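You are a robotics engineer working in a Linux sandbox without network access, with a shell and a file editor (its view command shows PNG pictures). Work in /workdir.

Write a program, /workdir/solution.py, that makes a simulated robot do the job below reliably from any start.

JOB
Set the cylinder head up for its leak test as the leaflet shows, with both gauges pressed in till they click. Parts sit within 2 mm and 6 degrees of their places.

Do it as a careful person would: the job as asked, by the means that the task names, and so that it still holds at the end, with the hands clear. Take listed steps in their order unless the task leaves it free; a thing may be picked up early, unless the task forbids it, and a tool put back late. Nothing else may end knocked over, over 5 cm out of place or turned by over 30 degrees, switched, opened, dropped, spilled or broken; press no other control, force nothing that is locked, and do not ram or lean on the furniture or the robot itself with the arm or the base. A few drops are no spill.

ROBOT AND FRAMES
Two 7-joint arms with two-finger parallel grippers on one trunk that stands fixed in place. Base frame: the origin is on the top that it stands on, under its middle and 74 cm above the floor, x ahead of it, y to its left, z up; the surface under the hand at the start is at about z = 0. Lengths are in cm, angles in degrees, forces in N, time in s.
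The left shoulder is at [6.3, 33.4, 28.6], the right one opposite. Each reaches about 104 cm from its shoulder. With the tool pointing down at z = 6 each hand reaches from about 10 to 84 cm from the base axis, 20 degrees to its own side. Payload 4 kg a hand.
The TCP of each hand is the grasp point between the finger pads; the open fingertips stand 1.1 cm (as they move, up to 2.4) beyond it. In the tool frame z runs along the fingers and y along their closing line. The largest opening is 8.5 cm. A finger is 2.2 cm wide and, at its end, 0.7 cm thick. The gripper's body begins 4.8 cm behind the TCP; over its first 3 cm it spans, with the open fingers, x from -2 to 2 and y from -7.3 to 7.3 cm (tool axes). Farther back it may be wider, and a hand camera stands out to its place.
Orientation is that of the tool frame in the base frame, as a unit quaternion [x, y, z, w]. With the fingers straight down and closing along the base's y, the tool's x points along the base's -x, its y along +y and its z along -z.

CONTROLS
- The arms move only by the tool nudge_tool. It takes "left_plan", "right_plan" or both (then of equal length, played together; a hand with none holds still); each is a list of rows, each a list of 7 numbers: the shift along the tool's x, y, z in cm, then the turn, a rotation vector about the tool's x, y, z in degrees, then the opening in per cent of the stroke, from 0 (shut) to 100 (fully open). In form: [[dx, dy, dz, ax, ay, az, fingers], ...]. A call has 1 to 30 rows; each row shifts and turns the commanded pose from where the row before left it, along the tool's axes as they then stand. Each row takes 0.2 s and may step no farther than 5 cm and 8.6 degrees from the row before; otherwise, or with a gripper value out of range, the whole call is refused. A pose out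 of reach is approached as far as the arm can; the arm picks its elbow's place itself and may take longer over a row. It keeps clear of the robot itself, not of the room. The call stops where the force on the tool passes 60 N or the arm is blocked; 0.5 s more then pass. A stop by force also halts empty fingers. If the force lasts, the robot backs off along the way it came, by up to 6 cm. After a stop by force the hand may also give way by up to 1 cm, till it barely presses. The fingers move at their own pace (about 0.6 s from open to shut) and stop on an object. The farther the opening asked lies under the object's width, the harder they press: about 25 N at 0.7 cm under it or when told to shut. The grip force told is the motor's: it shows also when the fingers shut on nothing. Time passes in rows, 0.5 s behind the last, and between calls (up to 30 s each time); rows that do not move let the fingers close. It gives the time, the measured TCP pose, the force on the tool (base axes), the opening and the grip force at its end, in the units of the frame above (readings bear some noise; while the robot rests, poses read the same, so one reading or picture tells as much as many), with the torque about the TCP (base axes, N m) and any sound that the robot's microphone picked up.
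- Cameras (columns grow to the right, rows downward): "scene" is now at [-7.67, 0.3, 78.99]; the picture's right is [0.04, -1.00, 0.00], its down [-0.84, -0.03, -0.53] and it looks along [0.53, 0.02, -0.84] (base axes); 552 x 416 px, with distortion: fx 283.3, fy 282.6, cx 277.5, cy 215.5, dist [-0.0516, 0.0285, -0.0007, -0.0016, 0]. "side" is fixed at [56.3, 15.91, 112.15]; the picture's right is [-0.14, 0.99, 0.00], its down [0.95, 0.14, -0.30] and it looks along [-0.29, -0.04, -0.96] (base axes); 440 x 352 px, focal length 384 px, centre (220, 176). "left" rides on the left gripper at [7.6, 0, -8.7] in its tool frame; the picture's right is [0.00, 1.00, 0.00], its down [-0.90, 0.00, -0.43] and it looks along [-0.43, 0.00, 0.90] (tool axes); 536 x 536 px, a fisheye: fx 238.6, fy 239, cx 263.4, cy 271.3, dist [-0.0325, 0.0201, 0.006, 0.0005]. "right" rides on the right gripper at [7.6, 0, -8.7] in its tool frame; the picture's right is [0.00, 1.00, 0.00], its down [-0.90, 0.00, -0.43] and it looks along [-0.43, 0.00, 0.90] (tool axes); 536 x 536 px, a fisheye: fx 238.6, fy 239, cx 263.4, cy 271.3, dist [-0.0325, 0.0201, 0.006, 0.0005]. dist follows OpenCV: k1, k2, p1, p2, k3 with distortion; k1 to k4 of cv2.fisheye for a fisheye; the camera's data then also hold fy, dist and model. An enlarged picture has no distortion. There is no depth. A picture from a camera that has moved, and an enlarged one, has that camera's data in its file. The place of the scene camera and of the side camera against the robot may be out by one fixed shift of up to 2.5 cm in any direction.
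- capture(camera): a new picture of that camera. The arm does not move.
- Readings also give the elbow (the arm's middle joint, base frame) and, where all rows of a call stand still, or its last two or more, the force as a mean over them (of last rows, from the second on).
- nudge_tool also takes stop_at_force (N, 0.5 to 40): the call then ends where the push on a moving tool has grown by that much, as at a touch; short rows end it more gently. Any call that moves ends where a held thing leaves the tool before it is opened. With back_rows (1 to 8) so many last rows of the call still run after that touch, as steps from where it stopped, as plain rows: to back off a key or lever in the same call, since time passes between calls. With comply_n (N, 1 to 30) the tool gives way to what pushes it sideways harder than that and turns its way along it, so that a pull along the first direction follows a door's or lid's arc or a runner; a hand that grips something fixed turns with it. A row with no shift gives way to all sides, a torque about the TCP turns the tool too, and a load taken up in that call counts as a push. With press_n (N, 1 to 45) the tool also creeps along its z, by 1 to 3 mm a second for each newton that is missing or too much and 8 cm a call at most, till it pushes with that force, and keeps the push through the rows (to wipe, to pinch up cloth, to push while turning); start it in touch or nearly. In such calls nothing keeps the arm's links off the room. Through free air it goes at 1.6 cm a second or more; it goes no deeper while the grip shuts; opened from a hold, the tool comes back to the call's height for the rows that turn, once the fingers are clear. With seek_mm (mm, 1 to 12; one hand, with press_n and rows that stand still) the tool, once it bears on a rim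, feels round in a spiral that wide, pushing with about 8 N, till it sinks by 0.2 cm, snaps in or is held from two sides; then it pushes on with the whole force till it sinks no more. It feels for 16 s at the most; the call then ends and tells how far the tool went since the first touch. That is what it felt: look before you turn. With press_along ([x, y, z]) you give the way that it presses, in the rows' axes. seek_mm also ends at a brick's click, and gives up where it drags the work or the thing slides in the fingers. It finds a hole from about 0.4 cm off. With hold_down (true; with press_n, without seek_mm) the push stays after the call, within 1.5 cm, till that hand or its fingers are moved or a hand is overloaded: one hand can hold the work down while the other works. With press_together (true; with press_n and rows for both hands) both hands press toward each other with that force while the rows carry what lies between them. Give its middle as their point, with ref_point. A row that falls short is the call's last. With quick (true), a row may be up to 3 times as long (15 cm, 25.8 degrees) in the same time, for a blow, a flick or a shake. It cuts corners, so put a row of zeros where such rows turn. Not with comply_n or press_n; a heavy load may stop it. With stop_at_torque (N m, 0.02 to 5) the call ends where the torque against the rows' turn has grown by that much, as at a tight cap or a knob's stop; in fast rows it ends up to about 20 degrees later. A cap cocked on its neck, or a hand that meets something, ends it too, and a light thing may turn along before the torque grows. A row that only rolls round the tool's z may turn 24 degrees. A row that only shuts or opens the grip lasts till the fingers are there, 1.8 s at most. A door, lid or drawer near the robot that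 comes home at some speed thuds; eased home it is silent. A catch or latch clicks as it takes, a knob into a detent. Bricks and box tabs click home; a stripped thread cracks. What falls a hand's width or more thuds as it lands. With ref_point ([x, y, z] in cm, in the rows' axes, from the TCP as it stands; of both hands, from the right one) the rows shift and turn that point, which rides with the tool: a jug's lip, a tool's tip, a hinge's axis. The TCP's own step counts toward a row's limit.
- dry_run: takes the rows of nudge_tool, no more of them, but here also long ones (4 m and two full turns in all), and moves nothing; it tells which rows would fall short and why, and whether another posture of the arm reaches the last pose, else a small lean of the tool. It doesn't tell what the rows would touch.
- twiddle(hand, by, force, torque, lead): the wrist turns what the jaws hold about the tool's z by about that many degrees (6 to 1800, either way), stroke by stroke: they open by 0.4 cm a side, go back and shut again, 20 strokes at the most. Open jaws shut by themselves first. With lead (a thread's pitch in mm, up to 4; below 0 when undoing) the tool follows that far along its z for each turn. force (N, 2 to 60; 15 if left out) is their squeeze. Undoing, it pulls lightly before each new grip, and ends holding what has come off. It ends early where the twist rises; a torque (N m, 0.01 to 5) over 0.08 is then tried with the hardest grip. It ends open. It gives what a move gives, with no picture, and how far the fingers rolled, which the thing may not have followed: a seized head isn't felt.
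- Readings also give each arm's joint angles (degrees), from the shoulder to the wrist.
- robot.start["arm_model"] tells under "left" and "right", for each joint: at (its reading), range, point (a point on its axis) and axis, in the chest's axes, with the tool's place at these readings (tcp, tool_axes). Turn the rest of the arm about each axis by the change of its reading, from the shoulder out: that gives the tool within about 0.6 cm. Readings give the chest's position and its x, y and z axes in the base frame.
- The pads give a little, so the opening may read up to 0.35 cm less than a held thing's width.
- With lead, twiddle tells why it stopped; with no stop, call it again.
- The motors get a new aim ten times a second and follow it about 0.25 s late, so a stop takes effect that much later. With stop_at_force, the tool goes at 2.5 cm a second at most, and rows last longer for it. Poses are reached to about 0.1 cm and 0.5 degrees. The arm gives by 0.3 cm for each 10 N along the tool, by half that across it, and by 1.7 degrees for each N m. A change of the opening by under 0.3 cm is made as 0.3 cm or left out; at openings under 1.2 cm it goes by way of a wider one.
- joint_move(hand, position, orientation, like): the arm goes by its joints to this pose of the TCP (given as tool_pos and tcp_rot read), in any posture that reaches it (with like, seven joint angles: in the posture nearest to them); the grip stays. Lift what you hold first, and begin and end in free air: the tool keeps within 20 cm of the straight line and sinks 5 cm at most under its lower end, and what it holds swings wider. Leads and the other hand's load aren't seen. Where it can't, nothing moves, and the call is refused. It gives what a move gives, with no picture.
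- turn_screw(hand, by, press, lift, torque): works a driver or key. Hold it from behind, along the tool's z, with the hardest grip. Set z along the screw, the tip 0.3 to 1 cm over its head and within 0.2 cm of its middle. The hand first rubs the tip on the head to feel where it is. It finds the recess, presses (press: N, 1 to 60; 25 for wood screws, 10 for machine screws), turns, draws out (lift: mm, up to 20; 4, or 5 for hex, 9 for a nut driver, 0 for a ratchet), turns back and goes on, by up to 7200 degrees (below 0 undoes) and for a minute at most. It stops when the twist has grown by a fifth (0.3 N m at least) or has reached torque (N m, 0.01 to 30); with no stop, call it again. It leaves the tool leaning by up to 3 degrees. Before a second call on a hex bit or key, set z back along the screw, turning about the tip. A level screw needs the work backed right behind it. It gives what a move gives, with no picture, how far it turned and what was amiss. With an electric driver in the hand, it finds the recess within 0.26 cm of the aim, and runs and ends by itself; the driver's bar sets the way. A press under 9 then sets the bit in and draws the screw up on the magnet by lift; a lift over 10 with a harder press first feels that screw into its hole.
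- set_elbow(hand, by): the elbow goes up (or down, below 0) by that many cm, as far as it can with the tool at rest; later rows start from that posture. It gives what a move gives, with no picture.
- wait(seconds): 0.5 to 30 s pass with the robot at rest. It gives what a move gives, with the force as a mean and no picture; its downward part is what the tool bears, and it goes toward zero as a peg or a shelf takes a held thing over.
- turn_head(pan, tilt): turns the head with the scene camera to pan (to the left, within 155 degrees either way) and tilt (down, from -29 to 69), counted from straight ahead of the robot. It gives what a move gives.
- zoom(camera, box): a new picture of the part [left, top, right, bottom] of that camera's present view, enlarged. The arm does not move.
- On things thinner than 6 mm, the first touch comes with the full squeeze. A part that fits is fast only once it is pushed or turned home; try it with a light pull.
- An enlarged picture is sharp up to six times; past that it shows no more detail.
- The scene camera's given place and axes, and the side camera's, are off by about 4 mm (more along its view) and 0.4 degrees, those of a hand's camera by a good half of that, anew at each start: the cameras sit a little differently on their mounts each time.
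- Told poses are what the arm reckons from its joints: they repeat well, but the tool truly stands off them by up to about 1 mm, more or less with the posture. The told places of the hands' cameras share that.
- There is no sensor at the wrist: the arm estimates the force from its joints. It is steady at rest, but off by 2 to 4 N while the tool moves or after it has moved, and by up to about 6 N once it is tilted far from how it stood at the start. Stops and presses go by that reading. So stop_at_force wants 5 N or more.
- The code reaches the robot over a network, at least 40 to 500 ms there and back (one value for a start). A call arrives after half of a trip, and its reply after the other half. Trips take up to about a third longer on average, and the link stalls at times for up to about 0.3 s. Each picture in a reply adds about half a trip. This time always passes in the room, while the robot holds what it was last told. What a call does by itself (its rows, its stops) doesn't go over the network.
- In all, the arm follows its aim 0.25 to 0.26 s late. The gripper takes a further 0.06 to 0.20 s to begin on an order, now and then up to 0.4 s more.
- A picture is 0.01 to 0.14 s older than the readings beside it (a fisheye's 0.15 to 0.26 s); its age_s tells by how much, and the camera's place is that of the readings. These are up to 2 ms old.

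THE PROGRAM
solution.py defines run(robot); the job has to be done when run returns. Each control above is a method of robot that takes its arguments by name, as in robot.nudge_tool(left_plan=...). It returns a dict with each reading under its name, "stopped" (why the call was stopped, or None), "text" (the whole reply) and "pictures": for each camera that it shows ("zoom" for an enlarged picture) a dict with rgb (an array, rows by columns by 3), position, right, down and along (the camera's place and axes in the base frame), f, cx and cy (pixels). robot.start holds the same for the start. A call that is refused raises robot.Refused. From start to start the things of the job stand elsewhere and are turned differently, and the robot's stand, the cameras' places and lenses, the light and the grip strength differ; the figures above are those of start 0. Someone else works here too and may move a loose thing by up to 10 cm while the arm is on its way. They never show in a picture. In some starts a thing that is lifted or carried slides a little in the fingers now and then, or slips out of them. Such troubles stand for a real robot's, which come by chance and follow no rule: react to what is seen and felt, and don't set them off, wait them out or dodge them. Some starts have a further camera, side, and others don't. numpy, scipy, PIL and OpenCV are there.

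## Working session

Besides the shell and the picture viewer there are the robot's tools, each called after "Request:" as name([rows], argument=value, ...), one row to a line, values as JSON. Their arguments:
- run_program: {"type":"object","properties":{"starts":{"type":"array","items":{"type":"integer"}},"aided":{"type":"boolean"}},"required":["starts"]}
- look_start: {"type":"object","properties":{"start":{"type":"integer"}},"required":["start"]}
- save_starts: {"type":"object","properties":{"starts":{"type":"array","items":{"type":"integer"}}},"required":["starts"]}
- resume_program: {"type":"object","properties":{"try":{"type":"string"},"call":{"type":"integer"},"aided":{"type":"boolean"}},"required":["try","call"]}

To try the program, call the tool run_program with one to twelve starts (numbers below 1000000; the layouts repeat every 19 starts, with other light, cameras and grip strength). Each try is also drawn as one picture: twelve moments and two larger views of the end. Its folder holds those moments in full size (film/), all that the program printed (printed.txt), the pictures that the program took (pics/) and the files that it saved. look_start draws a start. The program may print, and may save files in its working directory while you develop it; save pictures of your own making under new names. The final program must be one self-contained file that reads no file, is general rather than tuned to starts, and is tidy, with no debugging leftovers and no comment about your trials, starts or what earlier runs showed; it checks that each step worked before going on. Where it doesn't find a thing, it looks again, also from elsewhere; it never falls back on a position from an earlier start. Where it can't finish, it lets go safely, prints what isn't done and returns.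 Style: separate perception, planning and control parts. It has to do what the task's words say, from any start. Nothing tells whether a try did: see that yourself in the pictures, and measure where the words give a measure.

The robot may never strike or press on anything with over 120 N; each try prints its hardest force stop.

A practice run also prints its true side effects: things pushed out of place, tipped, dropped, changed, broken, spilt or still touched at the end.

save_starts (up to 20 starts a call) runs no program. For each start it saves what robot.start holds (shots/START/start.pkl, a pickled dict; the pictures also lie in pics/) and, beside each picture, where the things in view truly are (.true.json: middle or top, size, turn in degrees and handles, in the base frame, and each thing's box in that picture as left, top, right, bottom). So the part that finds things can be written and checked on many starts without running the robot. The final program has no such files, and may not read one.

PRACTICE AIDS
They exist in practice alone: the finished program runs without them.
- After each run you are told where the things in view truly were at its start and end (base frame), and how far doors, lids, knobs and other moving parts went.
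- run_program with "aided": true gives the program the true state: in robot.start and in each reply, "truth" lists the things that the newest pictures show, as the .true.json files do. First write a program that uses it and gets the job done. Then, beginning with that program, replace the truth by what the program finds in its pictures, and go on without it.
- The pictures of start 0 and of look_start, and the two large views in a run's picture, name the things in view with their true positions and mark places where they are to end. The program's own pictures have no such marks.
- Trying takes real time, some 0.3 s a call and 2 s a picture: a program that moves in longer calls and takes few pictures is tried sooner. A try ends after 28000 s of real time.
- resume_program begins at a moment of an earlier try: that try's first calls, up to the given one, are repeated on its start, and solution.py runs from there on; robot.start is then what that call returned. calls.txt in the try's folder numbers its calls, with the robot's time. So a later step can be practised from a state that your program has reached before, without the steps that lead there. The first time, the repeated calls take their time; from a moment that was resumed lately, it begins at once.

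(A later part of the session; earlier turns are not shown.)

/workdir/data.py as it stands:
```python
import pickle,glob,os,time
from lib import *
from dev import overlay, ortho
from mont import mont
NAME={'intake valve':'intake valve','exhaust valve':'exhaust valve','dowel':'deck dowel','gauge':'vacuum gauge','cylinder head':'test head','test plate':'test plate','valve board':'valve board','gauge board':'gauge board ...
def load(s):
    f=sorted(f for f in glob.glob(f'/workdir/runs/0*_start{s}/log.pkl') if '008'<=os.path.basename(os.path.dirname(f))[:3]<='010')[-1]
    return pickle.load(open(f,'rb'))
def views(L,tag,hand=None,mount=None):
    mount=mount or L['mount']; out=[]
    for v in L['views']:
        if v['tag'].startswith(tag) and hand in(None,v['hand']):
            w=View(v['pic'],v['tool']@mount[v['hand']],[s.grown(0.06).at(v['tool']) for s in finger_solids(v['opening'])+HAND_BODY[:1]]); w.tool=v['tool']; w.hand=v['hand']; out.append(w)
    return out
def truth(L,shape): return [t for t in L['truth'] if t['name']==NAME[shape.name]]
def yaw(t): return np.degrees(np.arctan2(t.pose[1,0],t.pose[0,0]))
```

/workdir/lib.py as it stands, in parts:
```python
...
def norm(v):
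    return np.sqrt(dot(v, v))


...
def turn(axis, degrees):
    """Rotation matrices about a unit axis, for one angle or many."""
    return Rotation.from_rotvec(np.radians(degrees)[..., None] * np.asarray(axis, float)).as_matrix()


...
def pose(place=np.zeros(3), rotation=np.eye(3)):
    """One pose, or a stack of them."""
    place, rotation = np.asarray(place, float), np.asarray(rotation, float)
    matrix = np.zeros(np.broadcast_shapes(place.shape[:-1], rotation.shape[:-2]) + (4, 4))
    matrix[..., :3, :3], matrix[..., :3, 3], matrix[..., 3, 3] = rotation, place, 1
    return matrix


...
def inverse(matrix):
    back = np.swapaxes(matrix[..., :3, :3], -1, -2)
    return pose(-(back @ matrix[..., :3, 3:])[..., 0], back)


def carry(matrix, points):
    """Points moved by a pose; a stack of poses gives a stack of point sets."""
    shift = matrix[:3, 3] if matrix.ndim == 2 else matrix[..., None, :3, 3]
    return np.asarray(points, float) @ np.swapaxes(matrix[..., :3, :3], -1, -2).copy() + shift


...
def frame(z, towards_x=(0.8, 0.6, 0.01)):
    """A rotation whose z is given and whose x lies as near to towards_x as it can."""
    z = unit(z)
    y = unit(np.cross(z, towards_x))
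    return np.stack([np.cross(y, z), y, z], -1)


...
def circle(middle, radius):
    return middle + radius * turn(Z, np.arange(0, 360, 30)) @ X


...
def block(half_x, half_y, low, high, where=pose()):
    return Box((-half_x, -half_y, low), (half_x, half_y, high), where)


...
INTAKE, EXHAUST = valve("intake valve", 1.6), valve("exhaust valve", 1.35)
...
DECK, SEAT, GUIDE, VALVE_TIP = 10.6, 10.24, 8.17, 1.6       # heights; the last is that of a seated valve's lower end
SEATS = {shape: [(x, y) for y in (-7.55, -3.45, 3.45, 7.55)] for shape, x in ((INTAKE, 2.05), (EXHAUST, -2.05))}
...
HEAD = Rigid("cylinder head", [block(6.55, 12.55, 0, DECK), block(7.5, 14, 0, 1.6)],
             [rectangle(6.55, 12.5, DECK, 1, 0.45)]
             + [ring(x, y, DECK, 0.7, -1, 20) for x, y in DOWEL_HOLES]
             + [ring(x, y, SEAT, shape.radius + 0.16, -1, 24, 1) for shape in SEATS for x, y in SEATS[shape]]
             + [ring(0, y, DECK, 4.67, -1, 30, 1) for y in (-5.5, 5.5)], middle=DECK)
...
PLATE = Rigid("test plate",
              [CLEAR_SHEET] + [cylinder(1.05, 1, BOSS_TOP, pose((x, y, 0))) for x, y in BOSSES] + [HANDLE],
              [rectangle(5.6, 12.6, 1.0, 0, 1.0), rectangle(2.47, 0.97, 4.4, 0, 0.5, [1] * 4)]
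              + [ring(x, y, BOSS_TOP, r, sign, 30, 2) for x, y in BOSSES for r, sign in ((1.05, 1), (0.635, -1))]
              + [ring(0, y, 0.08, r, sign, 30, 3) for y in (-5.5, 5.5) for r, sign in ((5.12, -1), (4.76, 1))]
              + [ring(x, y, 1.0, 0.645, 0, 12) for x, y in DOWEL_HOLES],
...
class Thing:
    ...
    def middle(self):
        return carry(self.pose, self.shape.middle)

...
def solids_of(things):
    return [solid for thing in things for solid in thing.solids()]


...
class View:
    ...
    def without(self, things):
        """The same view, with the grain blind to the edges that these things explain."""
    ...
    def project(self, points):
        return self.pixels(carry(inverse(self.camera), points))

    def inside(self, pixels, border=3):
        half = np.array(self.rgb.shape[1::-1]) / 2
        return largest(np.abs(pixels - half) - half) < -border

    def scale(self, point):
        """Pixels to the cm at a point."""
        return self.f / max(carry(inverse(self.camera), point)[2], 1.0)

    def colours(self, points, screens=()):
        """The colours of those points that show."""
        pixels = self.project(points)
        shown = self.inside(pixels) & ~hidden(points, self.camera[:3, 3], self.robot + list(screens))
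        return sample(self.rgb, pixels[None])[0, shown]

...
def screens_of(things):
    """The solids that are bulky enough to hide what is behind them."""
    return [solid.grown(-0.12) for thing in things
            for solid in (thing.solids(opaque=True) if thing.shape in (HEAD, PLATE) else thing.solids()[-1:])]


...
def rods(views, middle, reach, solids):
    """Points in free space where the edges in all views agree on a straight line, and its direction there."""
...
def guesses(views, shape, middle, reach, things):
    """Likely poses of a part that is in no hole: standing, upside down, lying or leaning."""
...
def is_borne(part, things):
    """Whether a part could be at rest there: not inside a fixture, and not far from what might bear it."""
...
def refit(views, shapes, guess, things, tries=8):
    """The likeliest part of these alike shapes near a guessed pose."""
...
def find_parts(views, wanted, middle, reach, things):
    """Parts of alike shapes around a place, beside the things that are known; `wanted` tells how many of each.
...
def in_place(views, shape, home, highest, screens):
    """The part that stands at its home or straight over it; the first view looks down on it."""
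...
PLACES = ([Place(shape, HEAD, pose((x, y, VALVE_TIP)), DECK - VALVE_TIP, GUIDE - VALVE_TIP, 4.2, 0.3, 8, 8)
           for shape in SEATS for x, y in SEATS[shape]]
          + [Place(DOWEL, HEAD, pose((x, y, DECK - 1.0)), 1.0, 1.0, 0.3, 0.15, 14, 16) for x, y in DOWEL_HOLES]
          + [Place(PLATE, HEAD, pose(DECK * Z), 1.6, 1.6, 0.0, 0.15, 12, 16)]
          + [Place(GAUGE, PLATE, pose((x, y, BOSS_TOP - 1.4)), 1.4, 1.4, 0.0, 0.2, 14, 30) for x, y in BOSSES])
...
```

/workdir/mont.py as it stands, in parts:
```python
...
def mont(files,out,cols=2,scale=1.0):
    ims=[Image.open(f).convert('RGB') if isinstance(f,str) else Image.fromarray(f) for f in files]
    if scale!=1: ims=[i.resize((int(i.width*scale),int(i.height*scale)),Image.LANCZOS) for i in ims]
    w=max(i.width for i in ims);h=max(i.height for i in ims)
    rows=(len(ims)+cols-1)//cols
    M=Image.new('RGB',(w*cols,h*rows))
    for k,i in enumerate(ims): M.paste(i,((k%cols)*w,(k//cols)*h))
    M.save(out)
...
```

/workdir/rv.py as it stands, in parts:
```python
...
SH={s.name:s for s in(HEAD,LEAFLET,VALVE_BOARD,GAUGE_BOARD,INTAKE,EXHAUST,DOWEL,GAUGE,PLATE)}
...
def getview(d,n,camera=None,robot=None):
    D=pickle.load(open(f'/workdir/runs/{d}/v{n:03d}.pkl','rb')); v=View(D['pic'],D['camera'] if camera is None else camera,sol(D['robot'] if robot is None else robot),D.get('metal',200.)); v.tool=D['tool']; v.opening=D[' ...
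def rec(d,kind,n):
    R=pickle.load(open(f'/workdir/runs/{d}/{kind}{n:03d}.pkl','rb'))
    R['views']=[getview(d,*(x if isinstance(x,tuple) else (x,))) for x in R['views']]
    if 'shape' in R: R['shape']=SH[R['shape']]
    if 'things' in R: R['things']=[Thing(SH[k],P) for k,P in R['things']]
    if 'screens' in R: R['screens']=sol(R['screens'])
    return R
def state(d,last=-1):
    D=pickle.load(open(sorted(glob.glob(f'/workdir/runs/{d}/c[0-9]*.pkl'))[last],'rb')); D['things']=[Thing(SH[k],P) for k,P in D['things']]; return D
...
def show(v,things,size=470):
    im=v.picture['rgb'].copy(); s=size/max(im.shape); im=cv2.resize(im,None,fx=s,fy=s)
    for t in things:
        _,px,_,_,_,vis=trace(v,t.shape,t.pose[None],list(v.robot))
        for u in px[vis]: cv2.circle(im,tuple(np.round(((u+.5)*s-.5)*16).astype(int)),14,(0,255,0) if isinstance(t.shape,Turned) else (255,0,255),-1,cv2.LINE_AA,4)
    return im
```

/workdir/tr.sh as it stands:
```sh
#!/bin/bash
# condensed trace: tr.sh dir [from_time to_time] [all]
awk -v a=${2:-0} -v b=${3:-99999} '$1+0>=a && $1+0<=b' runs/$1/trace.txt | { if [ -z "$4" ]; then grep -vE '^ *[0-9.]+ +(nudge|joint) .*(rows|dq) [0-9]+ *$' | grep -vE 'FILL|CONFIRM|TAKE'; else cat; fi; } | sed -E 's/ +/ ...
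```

Request:
run_program(starts=[213,307,222,240,319,335], aided=true)

```text
start 213: the program ran to its end; ended at 1977 s after 1231 calls; force stops 0; side effects: none; picture: runs/023_start213/film.png
truly, at the start (base frame, cm): intake valve middle [20.2, 35.3, 0.9], turned 179.0 degrees; intake valve middle [30.6, 31.4, 4.8], turned -95.0 degrees; intake valve middle [24.2, 26.7, 4.8], turned -95.0 degrees; intake valve middle [29.7, 21.0, 4.8], turned -95.0 degrees; exhaust valve middle [31.1, 36.5, 4.8], turned -95.0 degrees; exhaust valve middle [24.6, 31.9, 4.8], turned -95.0 degrees; exhaust valve middle [30.2, 26.2, 4.8], turned -95.0 degrees; exhaust valve middle [19.3, 19.9, 0.8], turned 27.0 degrees; deck dowel middle [21.9, -23.9, 1.7], turned -88.0 degrees; deck dowel middle [22.1, -28.4, 1.7], turned -88.0 degrees; test plate middle [41.2, -34.5, 3.5], turned 103.0 degrees; vacuum gauge middle [22.2, -34.9, 2.7], turned -88.0 degrees; vacuum gauge middle [22.4, -42.4, 2.7], turned -88.0 degrees; test head middle [27.5, 0.0, 5.3], turned -90.0 degrees; leak test leaflet middle [55.0, 7.4, 13.3], turned -94.0 degrees; valve board middle [27.4, 29.0, 1.7], turned -95.0 degrees
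truly, at the end (base frame, cm): intake valve middle [20.2, 35.3, 0.9], turned 179.0 degrees; intake valve middle [30.6, 31.4, 4.8], turned -95.0 degrees; intake valve middle [24.2, 26.7, 4.8], turned -95.0 degrees; intake valve middle [29.7, 21.0, 4.8], turned -95.0 degrees; exhaust valve middle [31.1, 36.5, 4.8], turned -95.0 degrees; exhaust valve middle [24.6, 31.9, 4.8], turned -95.0 degrees; exhaust valve middle [30.2, 26.2, 4.8], turned -95.0 degrees; exhaust valve middle [42.0, 33.1, 0.8], turned -98.0 degrees; deck dowel middle [23.5, 11.4, 10.9], turned 44.0 degrees; deck dowel middle [31.5, -11.4, 10.9], turned -123.0 degrees; test plate middle [27.5, 0.0, 12.9], turned 90.0 degrees; vacuum gauge middle [27.4, -6.2, 14.1], turned -124.0 degrees; vacuum gauge middle [27.5, 6.2, 14.1], turned -88.0 degrees
Setback: the dowel slipped out
Setback: the dowel slipped out
Setback: the gauge slipped out
Setback: the gauge slipped out
The head is set up for its leak test.

start 307: the program ran to its end; ended at 1021 s after 528 calls; force stops 0; side effects: none; picture: runs/023_start307/film.png
truly, at the start (base frame, cm): intake valve middle [21.6, 44.7, 4.4], turned 168.0 degrees; intake valve middle [16.8, 25.9, 0.9], turned -4.0 degrees; intake valve middle [21.0, 31.4, 4.8], turned -90.0 degrees; intake valve middle [27.0, 26.2, 4.8], turned -90.0 degrees; exhaust valve middle [27.0, 41.8, 4.8], turned -90.0 degrees; exhaust valve middle [21.0, 36.6, 4.8], turned -90.0 degrees; exhaust valve middle [27.0, 31.4, 4.8], turned -90.0 degrees; exhaust valve middle [21.0, 26.2, 4.8], turned -90.0 degrees; deck dowel middle [19.7, -18.6, 1.7], turned -97.0 degrees; deck dowel middle [19.1, -23.1, 1.7], turned -97.0 degrees; test plate middle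 [29.8, -37.2, 3.7], turned 71.0 degrees; vacuum gauge middle [18.3, -29.5, 2.7], turned -97.0 degrees; vacuum gauge middle [17.4, -37.0, 2.7], turned -97.0 degrees; leak test leaflet middle [50.6, 9.6, 13.3], turned -85.0 degrees; test head middle [22.5, 5.0, 5.3], turned -90.0 degrees; gauge board middle [25.4, -29.4, 0.7], turned -97.0 degrees
truly, at the end (base frame, cm): intake valve middle [24.5, 8.4, 6.0], turned -127.0 degrees; intake valve middle [16.8, 25.9, 0.9], turned -4.0 degrees; intake valve middle [24.6, -2.5, 6.0], turned -81.0 degrees; intake valve middle [24.6, 1.5, 6.0], turned -113.0 degrees; exhaust valve middle [2.1, -5.1, 0.8], turned -66.0 degrees; exhaust valve middle [20.4, -2.6, 6.0], turned -118.0 degrees; exhaust valve middle [20.5, 1.6, 6.0], turned -163.0 degrees; exhaust valve middle [20.5, 8.4, 6.0], turned -124.0 degrees; deck dowel middle [19.7, -18.6, 1.7], turned -97.0 degrees; deck dowel middle [19.1, -23.1, 1.7], turned -97.0 degrees; test plate middle [29.8, -37.2, 3.7], turned 71.0 degrees; vacuum gauge middle [18.3, -29.5, 2.7], turned -97.0 degrees; vacuum gauge middle [17.4, -37.0, 2.7], turned -97.0 degrees
Setback: the intake valve slipped out
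Setback: the intake valve slipped out
Setback: the exhaust valve slipped out
Setback: the exhaust valve slipped out
The head is set up for its leak test.

start 222: the program ran to its end; ended at 848 s after 517 calls; force stops 0; side effects: none; picture: runs/023_start222/film.png
truly, at the start (base frame, cm): intake valve middle [22.4, 36.7, 4.8], turned -90.0 degrees; intake valve middle [28.4, 31.5, 4.8], turned -90.0 degrees; intake valve middle [22.4, 26.3, 4.8], turned -90.0 degrees; intake valve middle [28.9, 17.5, 0.9], turned 92.0 degrees; exhaust valve middle [41.5, 37.1, 0.8], turned -93.0 degrees; exhaust valve middle [22.4, 31.5, 4.8], turned -90.0 degrees; exhaust valve middle [28.4, 26.3, 4.8], turned -90.0 degrees; exhaust valve middle [22.4, 21.1, 4.8], turned -90.0 degrees; deck dowel middle [19.8, -38.7, 1.3], turned 149.0 degrees; deck dowel middle [43.4, -30.5, 1.3], turned -36.0 degrees; test plate middle [35.5, -31.5, 3.7], turned -90.0 degrees; vacuum gauge middle [24.5, -32.5, 2.7], turned -90.0 degrees; vacuum gauge middle [24.5, -40.0, 2.7], turned -90.0 degrees; leak test leaflet middle [55.2, 7.2, 13.3], turned -91.0 degrees; test head middle [27.5, 0.0, 5.3], turned -90.0 degrees; valve board middle [25.4, 28.9, 1.7], turned -90.0 degrees
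truly, at the end (base frame, cm): intake valve middle [22.4, 36.7, 4.8], turned -90.0 degrees; intake valve middle [28.4, 31.5, 4.8], turned -90.0 degrees; intake valve middle [22.4, 26.3, 4.8], turned -90.0 degrees; intake valve middle [28.9, 17.5, 0.9], turned 92.0 degrees; exhaust valve middle [41.5, 37.1, 0.8], turned -93.0 degrees; exhaust valve middle [22.4, 31.5, 4.8], turned -90.0 degrees; exhaust valve middle [28.4, 26.3, 4.8], turned -90.0 degrees; exhaust valve middle [22.4, 21.1, 4.8], turned -90.0 degrees; deck dowel middle [31.5, -11.4, 10.9], turned -124.0 degrees; deck dowel middle [23.5, 11.4, 10.9], turned 82.0 degrees; test plate middle [27.4, 0.1, 12.9], turned -90.0 degrees; vacuum gauge middle [27.4, -6.1, 14.1], turned -79.0 degrees; vacuum gauge middle [27.4, 6.3, 14.1], turned -55.0 degrees
Setback: the dowel slipped out
Setback: the test plate is not where it was
Setback: the test plate slipped out
Setback: the gauge slipped out
Setback: the gauge slipped out
The head is set up for its leak test.

start 240: the program ran to its end; ended at 815 s after 518 calls; force stops 0; side effects: none; picture: runs/023_start240/film.png
truly, at the start (base frame, cm): intake valve middle [20.9, 41.5, 4.8], turned -90.0 degrees; intake valve middle [26.9, 36.3, 4.8], turned -90.0 degrees; intake valve middle [13.6, 31.8, 0.9], turned -108.0 degrees; intake valve middle [30.4, 26.6, 3.4], turned -142.0 degrees; exhaust valve middle [24.7, 47.6, 0.8], turned 55.0 degrees; exhaust valve middle [13.7, 38.1, 0.8], turned 28.0 degrees; exhaust valve middle [26.8, 31.1, 4.8], turned -90.0 degrees; exhaust valve middle [20.8, 25.9, 4.8], turned -90.0 degrees; deck dowel middle [20.7, -18.7, 1.7], turned -93.0 degrees; deck dowel middle [22.1, -11.5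, 1.3], turned 57.0 degrees; test plate middle [31.2, -29.2, 3.7], turned -93.0 degrees; vacuum gauge middle [20.1, -29.7, 2.7], turned -93.0 degrees; vacuum gauge middle [19.7, -37.1, 2.7], turned -93.0 degrees; gauge board middle [27.2, -29.0, 0.7], turned -93.0 degrees; leak test leaflet middle [51.0, 13.9, 13.3], turned -94.0 degrees; valve board middle [23.9, 33.7, 1.7], turned -90.0 degrees
truly, at the end (base frame, cm): intake valve middle [20.9, 41.5, 4.8], turned -90.0 degrees; intake valve middle [26.9, 36.3, 4.8], turned -90.0 degrees; intake valve middle [13.6, 31.8, 0.9], turned -108.0 degrees; intake valve middle [30.4, 26.6, 3.4], turned -142.0 degrees; exhaust valve middle [24.7, 47.6, 0.8], turned 55.0 degrees; exhaust valve middle [13.7, 38.1, 0.8], turned 28.0 degrees; exhaust valve middle [26.8, 31.1, 4.8], turned -90.0 degrees; exhaust valve middle [20.8, 25.9, 4.8], turned -90.0 degrees; deck dowel middle [26.5, -6.4, 10.9], turned -78.0 degrees; deck dowel middle [18.5, 16.4, 10.9], turned 102.0 degrees; test plate middle [22.5, 4.9, 12.9], turned -90.0 degrees; vacuum gauge middle [22.5, 11.1, 14.1], turned -135.0 degrees; vacuum gauge middle [22.5, -1.3, 14.1], turned -104.0 degrees
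Setback: the dowel slipped out
Setback: the dowel is not where it was
Setback: the test plate slipped out
Setback: the gauge slipped out
Setback: the gauge slipped out
The head is set up for its leak test.

start 319: the program ran to its end; ended at 2209 s after 1129 calls; force stops 0; side effects: none; picture: runs/023_start319/film.png
truly, at the start (base frame, cm): intake valve middle [31.0, 41.8, 4.8], turned -90.0 degrees; intake valve middle [37.0, 36.6, 4.8], turned -90.0 degrees; intake valve middle [31.0, 31.4, 4.8], turned -90.0 degrees; intake valve middle [37.0, 26.2, 4.8], turned -90.0 degrees; exhaust valve middle [37.0, 41.8, 4.8], turned -90.0 degrees; exhaust valve middle [22.7, 39.3, 0.8], turned -53.0 degrees; exhaust valve middle [41.6, 48.5, 0.8], turned 1.0 degrees; exhaust valve middle [25.4, 27.0, 4.4], turned 7.0 degrees; deck dowel middle [38.6, -12.0, 1.3], turned 129.0 degrees; deck dowel middle [28.7, -11.2, 0.6], turned 180.0 degrees; test plate middle [43.0, -28.0, 3.6], turned -42.0 degrees; vacuum gauge middle [24.9, -44.0, 2.1], turned 149.0 degrees; vacuum gauge middle [24.9, -35.2, 2.7], turned -93.0 degrees; test head middle [32.5, 5.0, 5.3], turned -90.0 degrees; leak test leaflet middle [62.1, 13.6, 13.3], turned -88.0 degrees; valve board middle [34.0, 34.0, 1.7], turned -90.0 degrees
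truly, at the end (base frame, cm): intake valve middle [36.1, -8.9, 1.5], turned 123.0 degrees; intake valve middle [61.3, -12.4, 1.0], turned -94.0 degrees; intake valve middle [34.5, -2.5, 6.0], turned -137.0 degrees; intake valve middle [34.6, 1.6, 6.0], turned -122.0 degrees; exhaust valve middle [37.0, 41.8, 4.8], turned -90.0 degrees; exhaust valve middle [22.7, 39.3, 0.8], turned -53.0 degrees; exhaust valve middle [41.6, 48.5, 0.8], turned 1.0 degrees; exhaust valve middle [25.4, 27.0, 4.4], turned 7.0 degrees; deck dowel middle [38.6, -12.0, 1.3], turned 129.0 degrees; deck dowel middle [28.7, -11.2, 0.6], turned 180.0 degrees; test plate middle [43.0, -28.0, 3.6], turned -42.0 degrees; vacuum gauge middle [24.9, -44.0, 2.1], turned 149.0 degrees; vacuum gauge middle [24.9, -35.2, 2.7], turned -93.0 degrees; test head middle [32.5, 5.0, 5.3], turned -90.0 degrees; valve board middle [34.0, 34.0, 1.7], turned -90.0 degrees; leak test leaflet middle [62.1, 13.6, 13.3], turned -88.0 degrees
Setback: the intake valve slipped out
Setback: the intake valve slipped out
Setback: no intake valve can be gripped
Setback: the intake valve is not where it was
Setback: the intake valve was not gripped
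DEV STOP

start 335: the program ran to its end; ended at 1311 s after 654 calls; force stops 0; side effects: none; picture: runs/023_start335/film.png
truly, at the start (base frame, cm): intake valve middle [20.9, 41.5, 4.8], turned -90.0 degrees; intake valve middle [26.9, 36.3, 4.8], turned -90.0 degrees; intake valve middle [13.6, 31.8, 0.9], turned -108.0 degrees; intake valve middle [30.4, 26.6, 3.4], turned -142.0 degrees; exhaust valve middle [24.7, 47.6, 0.8], turned 55.0 degrees; exhaust valve middle [13.7, 38.1, 0.8], turned 28.0 degrees; exhaust valve middle [26.8, 31.1, 4.8], turned -90.0 degrees; exhaust valve middle [20.8, 25.9, 4.8], turned -90.0 degrees; deck dowel middle [20.7, -18.7, 1.7], turned -93.0 degrees; deck dowel middle [22.1, -11.5, 1.3], turned 57.0 degrees; test plate middle [31.2, -29.2, 3.7], turned -93.0 degrees; vacuum gauge middle [20.1, -29.7, 2.7], turned -93.0 degrees; vacuum gauge middle [19.7, -37.1, 2.7], turned -93.0 degrees; valve board middle [23.9, 33.7, 1.7], turned -90.0 degrees; leak test leaflet middle [51.0, 13.9, 13.3], turned -94.0 degrees; gauge board middle [27.2, -29.0, 0.7], turned -93.0 degrees
truly, at the end (base frame, cm): intake valve middle [24.6, -2.5, 6.0], turned 173.0 degrees; intake valve middle [24.5, 1.6, 6.0], turned -25.0 degrees; intake valve middle [13.6, 31.8, 0.9], turned -108.0 degrees; intake valve middle [24.6, 8.5, 6.0], turned -76.0 degrees; exhaust valve middle [28.4, 45.5, 0.8], turned 68.0 degrees; exhaust valve middle [20.5, 1.6, 6.0], turned -37.0 degrees; exhaust valve middle [38.4, 36.6, 0.8], turned -27.0 degrees; exhaust valve middle [20.4, -2.5, 6.0], turned -113.0 degrees; deck dowel middle [20.7, -18.7, 1.7], turned -93.0 degrees; deck dowel middle [22.1, -11.5, 1.3], turned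 57.0 degrees; test plate middle [31.2, -29.2, 3.7], turned -93.0 degrees; vacuum gauge middle [20.1, -29.7, 2.7], turned -93.0 degrees; vacuum gauge middle [19.7, -37.1, 2.7], turned -93.0 degrees; valve board middle [23.9, 33.7, 1.7], turned -90.0 degrees; gauge board middle [27.2, -29.0, 0.7], turned -93.0 degrees; test head middle [22.5, 5.0, 5.3], turned -90.0 degrees
Setback: the intake valve slipped out
Setback: the intake valve slipped out
Setback: the intake valve is not where it was
Setback: the intake valve slipped out
Setback: the exhaust valve slipped out
Setback: the exhaust valve slipped out
Setback: the exhaust valve slipped out
DEV STOP
```

```bash
cd /workdir; W=190 ./tr.sh 023_start319 200 3000 | grep -v "in_hand\|found v.*\[\] t" | cut -c1-170 | head -90; grep -h -A0 "INJECT" runs/023_start307/trace.txt runs/023_start335/trace.txt
```

```text
 214.0 fixture board 0.71 [33.94 34.06 3.41] t2
 214.0 found v 12l 13l 14l 15l 16l [4, 4] ['e 0.88/0.37 [22.6 39.5 0.8] 83', 'e 0.85/0.50 [25.3 27.1 4.4] 180', 'e 0.85/0.42 [41.6 48.5 0.8] 83', 'e 0.81/0.54 [37. 41.9 4
 214.0 picks intake [30.99 41.92 4.81] 1 18 w3.2 pitch -0 op 4.8 cost 1.5 z[0. 0.01 -1.] lift [0. 0. 6.] t2.0
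 238.6 spot v 17l intake 0.74 [31.01 41.93 4.8] d [0.02 0.01 -0.] 0.0
 260.8 INJECT DROP intake 1.0 [35.68 -1.24 25.65]
 263.8 heard thud
 265.4 !! TROUBLE the intake slipped out
 265.4 SURVEY left [32.44 5.05 10.59] 16 | call 115 real 151
 299.1 picks intake [30.94 31.52 4.81] 1 18 w3.2 pitch -0 op 4.8 cost 1.3 z[0. 0.01 -1.] lift [0. 0. 6.] t3.8
 337.2 spot v 24l intake 0.64 [30.99 31.54 4.81] d [0.05 0.02 0.] 0.1
 349.8 INSERT intake | call 160 real 259
 385.5 in_place v 31l 32r intake 0.82 [-0. 0. 0.02] lean 0.3 | reg 0.95 [-0.03 0.03 0.] 0.66 [0.08 0.12 0.02]
 385.5 picks intake [36.97 36.69 4.81] 1 6 w3.2 pitch -0 op 4.8 cost 1.1 z[0. 0.01 -1.] lift [0. 0. 6.] t2.7
 396.9 spot v 33l intake 0.64 [37. 36.71 4.81] d [0.03 0.02 -0.] 0.0
 416.0 INJECT DROP intake 1.0 [33.55 2.51 25.67]
 419.1 heard thud
 420.5 !! TROUBLE the intake slipped out
 420.5 SURVEY left [32.44 5.05 10.59] 16 | call 199 real 294
 453.2 picks intake [36.92 26.24 4.81] 0 6 w3.2 pitch -0 op 4.8 cost 1.2 z[0. 0. -1.] lift [0. 0. 6.] t4.6
 491.5 spot v 40l intake 0.70 [37.02 26.27 4.81] d [0.1 0.03 0.] 0.0
 502.8 INSERT intake | call 243 real 429
 536.3 in_place v 47l 48r intake 0.82 [-0. 0. 0.07] lean 0.4 | reg 0.93 [-0.01 -0. 0.] 0.66 [0.09 0.17 0.01]
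 536.3 SURVEY left [33.94 34.06 0.] 24 | call 265 real 450
 574.4 fixture board 0.80 [33.97 34.05 3.41] t3
 574.4 SURVEY left [32.44 5.05 10.59] 16 | call 300 real 561
 642.9 SURVEY left [21.94 26.06 0.] 15 | call 336 real 650
 710.8 SURVEY left [21.94 44.06 0.] 15 | call 372 real 743
 781.0 SURVEY left [44.94 46.06 0.] 15 | call 409 real 816
 850.1 SURVEY left [44.94 24.06 0.] 15 | call 444 real 887
 919.8 found v 74l 75l 76l 77l 78l [2, 0] ['e 0.66/0.29 [39.9 12.5 1.7] 83', 'e 0.65/0.18 [40.2 14.8 3.9] 52'] t21
 919.8 picks intake [40.18 14.81 3.9] 52 0 t1.1
 919.8 picks intake [39.91 12.53 1.72] 83 0 t0.9
 919.8 picks intake [40.18 14.81 3.9] 52 0 t6.4
 919.8 picks intake [39.91 12.53 1.72] 83 0 t6.4
 919.8 SURVEY right [31.55 -26.75 0.] 24 | call 481 real 949
 994.9 fixture gauge board 0.72 [32.17 -27.14 1.41] t3
 994.9 found v 79r 80r 81r 82r 83r [1] ['t 0.85/1.00 [42.8 -28. 2.4] 6'] t7
 994.9 found v [2] ['g 0.92/1.00 [24.8 -35.2 2.7] 1', 'g 0.65/1.00 [24.9 -43.8 2.1] 90'] t12
 994.9 found v [2] ['d 0.85/1.00 [38.5 -12. 1.3] 180', 'd 0.68/1.00 [28.6 -11.2 0.6] 90'] t13
 994.9 picks intake [40.18 14.81 3.9] 52 0 t1.2
 994.9 picks intake [39.91 12.53 1.72] 83 0 t1.2
 994.9 picks intake [40.18 14.81 3.9] 52 0 t5.1
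 994.9 picks intake [39.91 12.53 1.72] 83 0 t4.9
1033.7 picks intake [40.18 14.81 3.9] 52 0 t4.5
1033.7 picks intake [39.91 12.53 1.72] 83 9 w0.4 pitch 90 op 2.0 cost 4.1 z[-0.25 -0.14 -0.96] lift [0. 0. 13.] t7.8
1033.7 picks intake [40.18 14.81 3.9] 52 0 t4.7
1033.7 picks intake [40.18 14.81 3.9] 52 0 t4.8
1033.7 picks intake [39.91 12.53 1.72] 83 10 w0.4 pitch 90 op 2.0 cost 4.3 z[-0.25 -0.14 -0.96] lift [0. 0. 13.] t13.0
1033.7 picks intake [40.18 14.81 3.9] 52 0 t4.8
1033.7 picks intake [40.18 14.81 3.9] 52 0 t4.8
1033.7 picks intake [39.91 12.53 1.72] 83 0 t5.2
1033.7 picks intake [40.18 14.81 3.9] 52 0 t4.7
1033.7 picks intake [39.91 12.53 1.72] 83 0 t4.9
1033.7 !! TROUBLE no intake can be gripped
1033.7 SURVEY left [40.18 14.81 0.] 16 | call 526 real 1089
1098.5 SURVEY left [33.97 34.05 0.] 24 | call 560 real 1172
1166.9 fixture board 0.79 [33.97 34.07 3.4] t2
1166.9 SURVEY left [32.44 5.05 10.59] 16 | call 595 real 1254
1234.3 SURVEY left [21.97 26.05 0.] 15 | call 630 real 1324
1301.4 SURVEY left [21.97 44.05 0.] 15 | call 664 real 1416
1369.4 SURVEY left [44.97 46.05 0.] 15 | call 700 real 1485
1435.9 SURVEY left [44.97 24.05 0.] 15 | call 732 real 1567
1501.7 found v 114l 115l 116l 117l 118l [2, 0] ['e 0.66/0.33 [39.9 13.1 2.8] 69'] t55
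1501.7 picks intake [39.93 13.11 2.76] 69 0 t1.1
1501.7 picks intake [39.93 13.11 2.76] 69 6 w0.4 pitch 90 op 2.0 cost 4.0 z[-0.24 -0.36 -0.9] lift [0. 0. 12.] t8.3
1542.0 spot v 119l intake 0.23 [39.97 13.11 2.75] d [0.04 0. -0.] 0.2
1542.0 !! TROUBLE the intake is not where it was
1542.0 SURVEY left [39.93 13.11 0.] 16 | call 771 real 1664
1579.7 SURVEY left [33.97 34.07 0.] 24 | call 807 real 1735
1649.0 fixture board 0.79 [33.97 34.07 3.41] t2
1649.0 SURVEY left [32.44 5.05 10.59] 16 | call 841 real 1815
1714.9 SURVEY left [21.97 26.07 0.] 15 | call 875 real 1882
1781.7 SURVEY left [21.97 44.07 0.] 15 | call 910 real 1971
1846.9 SURVEY left [44.97 46.07 0.] 15 | call 943 real 2041
1920.0 SURVEY left [44.97 24.07 0.] 15 | call 980 real 2126
1987.3 found v 150l 151l 152l 153l 154l [2, 0] ['e 0.67/0.05 [40.5 13.7 4.6] 42'] t55
1987.3 picks intake [40.46 13.66 4.63] 42 0 t1.6
1987.3 picks intake [40.46 13.66 4.63] 42 10 w0.5 pitch 60 op 1.1 cost 5.0 z[-0.55 -0.3 -0.78] lift [0. 0. 12.] t9.0
2025.7 spot v 155l intake 0.23 [40.45 13.61 4.63] d [-0.01 -0.06 -0.] 0.1
2036.2 !! TROUBLE the intake was not gripped
2036.2 SURVEY left [40.46 13.66 0.] 16 | call 1024 real 2228
2071.4 SURVEY left [33.97 34.07 0.] 24 | call 1059 real 2309
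2139.2 fixture board 0.80 [33.96 34.06 3.41] t2
2139.2 SURVEY left [32.44 5.05 10.59] 16 | call 1094 real 2389
2206.5 DEV STOP
 269.4 INJECT DROP intake valve 0.5 [23.58 13.3  25.56]
--
 499.9 INJECT DROP intake valve 1.0 [27.07  2.98 25.6 ]
--
 647.8 INJECT DROP exhaust valve 1.0 [23.5   0.27 25.73]
--
 805.3 INJECT DROP exhaust valve 1.0 [21.96  3.97 25.7 ]
--
 249.8 INJECT DROP intake valve 0.0 [21.2  41.52 16.44]
--
 398.2 INJECT DROP intake valve 0.5 [25.98 21.53 25.55]
--
 717.1 INJECT DROP intake valve 1.0 [27.32 12.81 24.24]
--
 969.8 INJECT DROP exhaust valve 0.5 [28.13 14.23 25.65]
--
1139.4 INJECT DROP exhaust valve 1.0 [21.87  4.6  25.65]
--
1306.1 INJECT DROP exhaust valve 0.0 [21.35 51.36  9.11]
```

```bash
cd /workdir; export OMP_NUM_THREADS=1; ls runs/023_start319/f*.pkl; cat > tmp/t44.py <<'E'
from rv import *
d='023_start319'
R=rec(d,'f',74); t=time.time(); F=find_parts(R['views'],{SH[k]:n for k,n in R['wanted'].items()},R['middle'],R['reach'],R['things']); print([(p.shape.name,p.score,p.middle) for p in F],time.time()-t)
def crop(v,things,p,half=9,size=320):
    im=show(v,things,v.rgb.shape[0]); c=v.project(np.array(p,float)); r=int(half*v.scale(np.array(p,float)))
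    im=cv2.getRectSubPix(im,(2*r,2*r),tuple(map(float,c))); return cv2.resize(im,(size,size))
ims=[crop(v,F,(40,13,2)) for v in R['views']]+[crop(getview(d,n),[],(36,-9,1.5)) for n in range(79,84)]+[crop(getview(d,n),[],(36,-9,1.5)) for n in range(54,59)]
mont(ims,'tmp/a.png',5,1)
E
python3 -c "exec(open('tmp/t44.py').read())"
```

```text
runs/023_start319/f012.pkl
runs/023_start319/f019.pkl
runs/023_start319/f035.pkl
runs/023_start319/f049.pkl
runs/023_start319/f054.pkl
runs/023_start319/f059.pkl
runs/023_start319/f064.pkl
runs/023_start319/f069.pkl
runs/023_start319/f074.pkl
runs/023_start319/f079.pkl
runs/023_start319/f084.pkl
runs/023_start319/f089.pkl
runs/023_start319/f094.pkl
runs/023_start319/f099.pkl
runs/023_start319/f104.pkl
runs/023_start319/f109.pkl
runs/023_start319/f114.pkl
runs/023_start319/f120.pkl
runs/023_start319/f125.pkl
runs/023_start319/f130.pkl
runs/023_start319/f135.pkl
runs/023_start319/f140.pkl
runs/023_start319/f145.pkl
runs/023_start319/f150.pkl
runs/023_start319/f156.pkl
runs/023_start319/f161.pkl
runs/023_start319/f166.pkl
[('exhaust valve', np.float64(0.6646341463414634), array([39.91, 12.53,  1.72])), ('exhaust valve', np.float64(0.646551724137931), array([40.18, 14.81,  3.9 ]))] 15.539981365203857
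```

View /workdir/tmp/a.png

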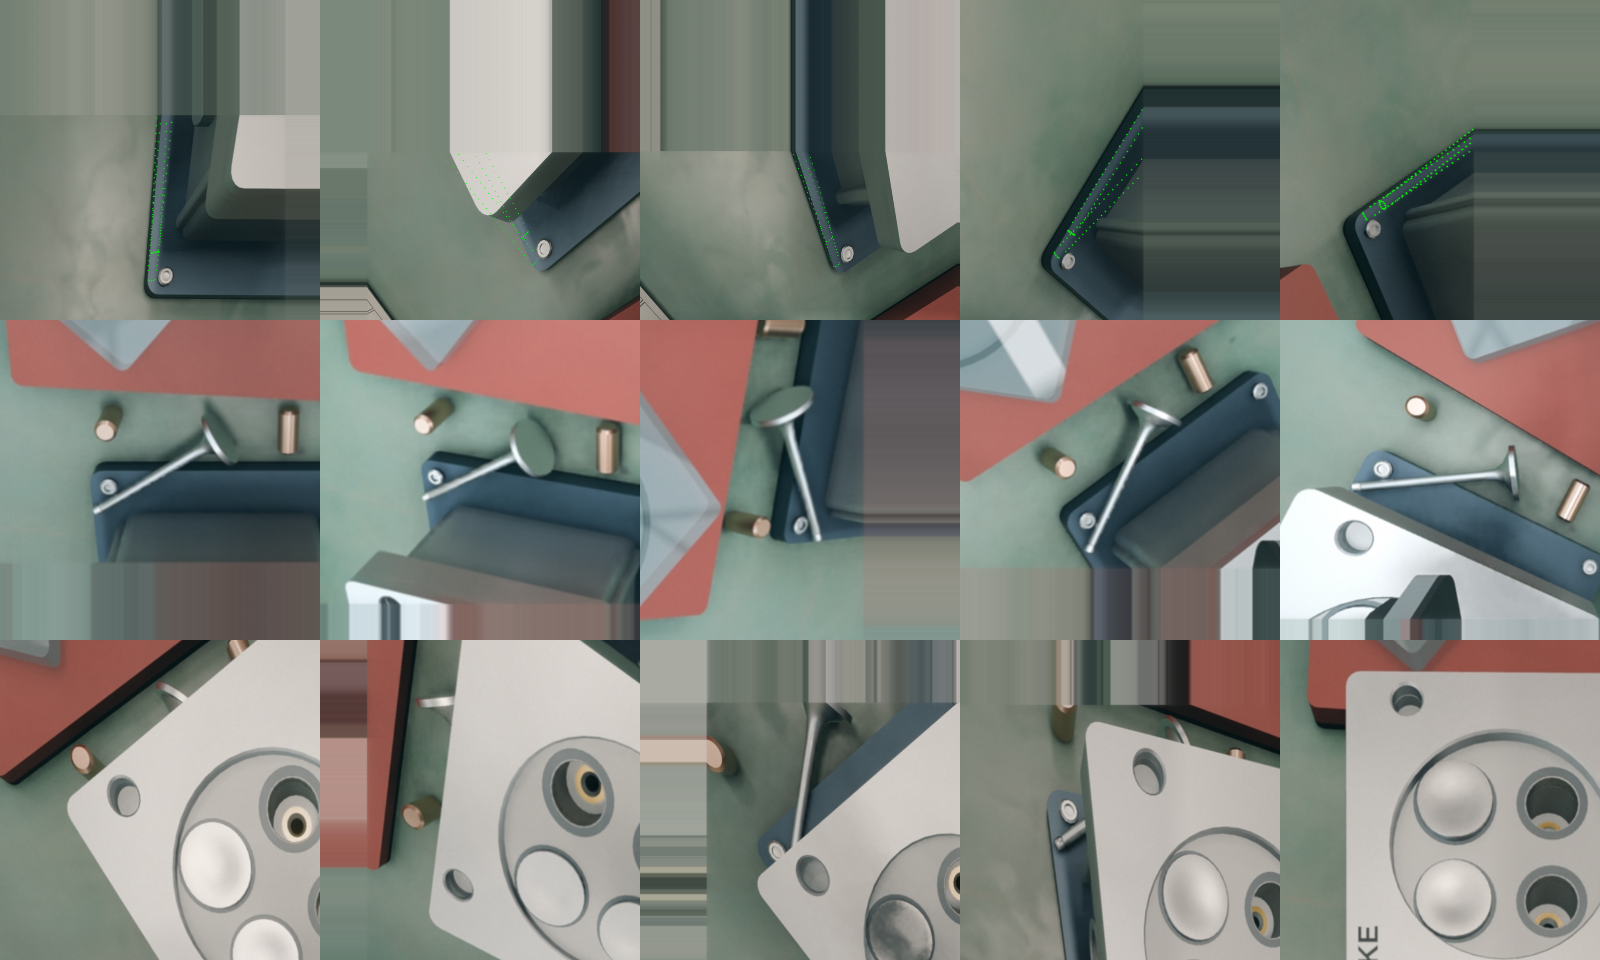

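```bash
cd /workdir; export OMP_NUM_THREADS=1; grep -A3 "994.9 fixture" runs/023_start319/trace.txt | cut -c1-200;  cat > tmp/t45.py <<'E'
from rv import *
d='023_start319'
R=rec(d,'f',79); print(R['wanted'],R['middle'],R['reach']); views=R['views']; things=R['things']
for yaw in (33,213,123,-57):
    way=turn(Z,yaw)@X; g=pose(np.array([36.1,-8.9,1.5])-4.4*way,frame(way,Z))
    p=refit(views,(INTAKE,EXHAUST),g,things,12); print(yaw,p.shape.name,p.score,p.middle,p.axis,is_borne(p,things))
    if p.score>0.55: best=p
G=guesses(views,INTAKE,R['middle'],R['reach'],things)
D=[norm(carry(g,np.array([0*Z,8.8*Z]))-carry(best.pose,np.array([0*Z,8.8*Z]))).max() for g in G]; print(len(G),np.sort(D)[:4])
pts,ways=rods([v.without(things) for v in views],R['middle'],R['reach'],solids_of(t for t in things if isinstance(t.shape,Rigid)))
loc=carry(inverse(best.pose),pts); on=(norm(loc[:,:2])<0.6)&(abs(loc[:,2]-4)<4); print(np.flatnonzero(on),pts[on],ways[on])
E
python3 -c "exec(open('tmp/t45.py').read())"
```

```text
{'dowel': 2} [ 31.55 -26.75   0.  ] 24
33 intake valve 0.030197168188434542 [36.12 -8.92  1.79] [ 0.85  0.53 -0.01] False
213 intake valve 0.7744632768361581 [35.98 -8.83  1.6 ] [-0.84 -0.54  0.  ] True
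123 intake valve -0.11839118825100134 [36.17 -9.01  1.52] [-0.56  0.83 -0.01] False
-57 intake valve -0.13189519306540584 [36.12 -8.96  1.42] [ 0.57 -0.82  0.  ] False
25 [0.37 0.69 1.35 1.62]
[  5  11  13  15  77 954] [[ 37.15  -8.35   2.1 ]
 [ 37.55  -7.95   2.1 ]
 [ 35.15  -9.55   1.7 ]
 [ 34.75  -9.55   1.3 ]
 [ 33.55 -10.35   2.1 ]
 [ 39.15  -7.15   2.1 ]] [[ 0.83  0.55 -0.02]
 [ 0.84  0.54 -0.  ]
 [ 0.84  0.54 -0.05]
 [ 0.84  0.55 -0.06]
 [ 0.88  0.48 -0.06]
 [ 0.84  0.54 -0.01]]
```

```bash
cd /workdir; for f in runs/01[5-9]_*/trace.txt runs/02[01]_start{?,??}/trace.txt; do [ -f $f ] && awk -v f=$(basename $(dirname $f)) '/TAKE/{n=0} /INJECT/{inj=1} /(nudge|joint) [lr] /{l2=l1; l1=$0; if (!got && ($0 ~ /left the tool/ || $0 ~ /op (0\.0|-0\.0|0\.0[0-9]) /)) {got=1; a=l2; b=$0}} /TAKE/{got=0; inj=0} /TROUBLE.*(slipped|left the tool)/{if(!inj && got==1){print f, substr(a,1,62), "->", substr(b,1,62); got=2}}' $f; done | sed -E 's/ +/ /g; s/F \[[^]]*\]?//g' | head -50
```

```text
017_start1 996.5 nudge r [24.95 -1.61 12. ]  op 1.16 -> 1002.5 joint r [26.71 2.19 22. ]  op 0.0 
018_start0 298.6 nudge l [32.94 23.48 6.58]  op 3.15 -> 302.4 nudge l [34.33 23.96 14.43]  op 0.0 
018_start0 856.4 joint l [28.96 9.69 27.5 ]  op 3.15 -> 860.2 joint l [48.83 38.97 7.94]  op 0.0 
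018_start0 1235.9 nudge l [51.88 47.33 7.32]  op 2.62 -> 1242.7 joint l [51.65 40.94 11.43]  op 0.0 dq 
018_start4 524.2 nudge l [42.36 41.82 7.34]  op 3.15 ro -> 527.9 joint l [41.33 40.01 7.82]  op 0.0 dq 
018_start4 842.5 nudge l [21.17 16.32 3.33]  op 2.69 -> 845.5 nudge l [21.14 16.3 9.47]  op 0.0 
019_start11 474.8 nudge l [13.12 27.52 4.55]  op 0.27 -> 476.6 nudge l [13.69 26.84 7.3 ]  op 0.0 
019_start12 340.1 nudge l [27.48 26.88 7.97]  op 0.32 -> 341.4 nudge l [27.42 26.88 9.93]  op 0.0 
019_start13 391.9 nudge l [33.27 18.18 3.4 ]  op 3.15 -> 394.9 nudge l [33.27 18.18 9.45]  op 0.0 
019_start13 677.1 joint l [14.6 9.94 34.04]  op 2.62 -> 678.8 joint l [19.33 4.73 32.08]  op 0.0 
019_start15 336.7 joint l [49.15 24.03 22.17]  op 3.16 -> 338.1 joint l [43.12 15.89 22.46]  op 0.0 dq 
021_start6 248.2 joint l [41.65 7.45 30.3 ]  op 3.16 -> 249.9 joint l [32.5 3.25 24.67]  op 0.0 
021_start6 379.0 nudge l [29.34 31.97 6.79]  op 3.16 -> 380.5 nudge l [29.34 32.02 8.98]  op 0.0 
020_start12 583.1 joint r [27.22 13.19 32.32]  op 2.69 -> 586.7 joint r [35.83 -3.18 22.23]  op 0.0 
020_start15 756.9 nudge l [21.54 35.24 4.17]  op 0.28 -> 759.1 nudge l [21.56 35.22 8.23]  op 0.0 
020_start15 1193.1 nudge r [ 43.32 -27.82 10.07]  op 2 -> 1202.7 joint r [ 49.61 -29.36 23.98]  op 0
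021_start12 357.2 joint l [40.59 43.52 7.21]  op 0.53 -> 359.0 nudge l [40.43 43.53 4.14]  op 0.0 
021_start12 430.3 nudge l [37.58 46.66 7.34]  op 3.15 -> 437.3 joint l [32.58 42.99 10.29]  op 0.0 
021_start12 988.5 nudge l [ 8.81 43.77 7.37]  op 2.69 -> 992.4 joint l [13.82 45.61 8.81]  op 0.0 
021_start12 1276.5 nudge l [16.81 43.35 4.89]  op 0.28 -> 1277.9 nudge l [16.76 43.39 7.34]  op 0.0 
```

```bash
cd /workdir; export OMP_NUM_THREADS=1; cat > tmp/t46.py <<'E'
# in how many views does each found part's top show?  and false positives of in_place
from rv import *
import collections,sys
cnt=collections.Counter()
for d in sorted(glob.glob('runs/01[789]_*')+glob.glob('runs/02[013]_*')):
    d=d[5:]; fs=sorted(glob.glob(f'runs/{d}/f[0-9]*.pkl')); cs=sorted(glob.glob(f'runs/{d}/c[0-9]*.pkl'))
    if len(cs)<2: continue
    St=state(d,1); R=rec(d,'f',int(fs[0][-7:-4])); 
    for p in St['things']:
        if isinstance(p.shape,Turned) and norm((p.middle-R['middle'])[:2])<24 and p.middle[2]<5.5:
            scr=screens_of([t for t in St['things'] if t is not p]); top=carry(p.pose,2*p.shape.middle)[None]
            n=sum(len(v.colours(top,scr)) for v in R['views']); cnt[n]+=1
            if n<3: print(d,p.shape.name,p.middle,n,len(R['views']))
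print(cnt)
E
python3 -c "exec(open('tmp/t46.py').read())" > tmp/o1 2>&1 &
cat > tmp/t47.py <<'E'
from rv import *
import collections
res=collections.defaultdict(list)
for d in sorted(glob.glob('runs/021_start?')+glob.glob('runs/021_start12')+glob.glob('runs/020_*')+glob.glob('runs/019_start1[034]')):
    d=d[5:]; head=state(d)['things'][0]; done=[]
    for f in sorted(glob.glob(f'runs/{d}/p[0-9]*.pkl')):
        R=rec(d,'p',int(f[-7:-4])); v=R['views'][0]
        homes={p:(head.pose@p.home if p.base is HEAD else head.pose@pose(DECK*Z)@p.home) for p in PLACES}
        cur=min([p for p in PLACES if p.shape is R['shape']],key=lambda p:norm((homes[p]-R['home'])[:3,3])); done.append(cur)
        for p in PLACES:
            if p in done or (p.base is PLATE)!=(PLACES[10] in done): continue
            top=carry(homes[p],p.shape.middle)*(1,1,0)+(DECK+2*(p.base is PLATE))*Z
            if not v.inside(v.project(circle(top,1.5))).all(): continue
            casting=block(6.5,12.5,0,(SEAT if p.shape in SEATS else DECK)-0.05,head.pose)
            s=in_place(R['views'],p.shape,homes[p],p.entry+0.2,[casting] if p.base is HEAD else screens_of([Thing(PLATE,homes[PLACES[10]])]))
            res[p.shape.name].append((round(float(s.score),2),round(float((s.pose-homes[p])[2,3]),1)))
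for k,x in res.items(): print(k,len(x),sorted(x)[::-1][:8])
E
python3 -c "exec(open('tmp/t47.py').read())" > tmp/o2 2>&1; wait; cat tmp/o1 tmp/o2; grep -h in_place runs/0{19,20,21,23}*/trace.txt | sed -E 's/.*[lr] ([a-z ]+) (0\.[0-9]+) .*/\1 \2/' | sort | awk '{k=$1; v=$NF; if(n[k]++<5) s[k]=s[k]" "v} END{for(k in s) print k,n[k],s[k]}'
```

```text
Traceback (most recent call last):
  File "<string>", line 1, in <module>
    exec(open('tmp/t46.py').read())
    ~~~~^^^^^^^^^^^^^^^^^^^^^^^^^^^
  File "<string>", line 8, in <module>
IndexError: list index out of range
017_start0 exhaust valve [40.07 11.96  1.83] 0 5
018_start5 exhaust valve [15.5  23.24  2.18] 0 5
019_start12 intake valve [13.67 31.75  0.96] 0 5
020_start12 intake valve [13.68 31.76  0.96] 0 5
021_start12 intake valve [13.67 31.75  0.96] 0 5
intake valve 24 [(0.0, 0.1), (0.0, 0.1), (0.0, 0.1), (0.0, 0.1), (0.0, 0.1), (0.0, 0.1), (0.0, -0.0), (0.0, 0.0)]
exhaust valve 84 [(0.0, 0.1), (0.0, 0.1), (0.0, 0.1), (0.0, 0.1), (0.0, 0.1), (0.0, 0.1), (0.0, 0.0), (0.0, 0.0)]
dowel 17 [(0.2, -0.0), (0.18, -0.0), (0.17, -0.0), (0.17, 0.0), (0.16, -0.0), (0.14, 0.0), (0.13, 0.0), (0.13, 0.0)]
test plate 46 [(0.14, -0.0), (0.14, -0.0), (0.14, 0.0), (0.14, -0.0), (0.14, -0.0), (0.13, 0.0), (0.13, -0.0), (0.13, -0.0)]
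gauge 22 [(0.11, -0.0), (0.11, -0.0), (0.11, -0.1), (0.1, -0.0), (0.1, -0.1), (0.09, -0.1), (0.09, -0.1), (0.08, -0.0)]
gauge 30  0.80 0.80 0.82 0.83 0.84
dowel 32  0.67 0.72 0.73 0.74 0.74
exhaust 53  0.54 0.67 0.73 0.73 0.78
test 15  0.59 0.60 0.60 0.61 0.62
intake 65  0.68 0.69 0.71 0.71 0.71
```

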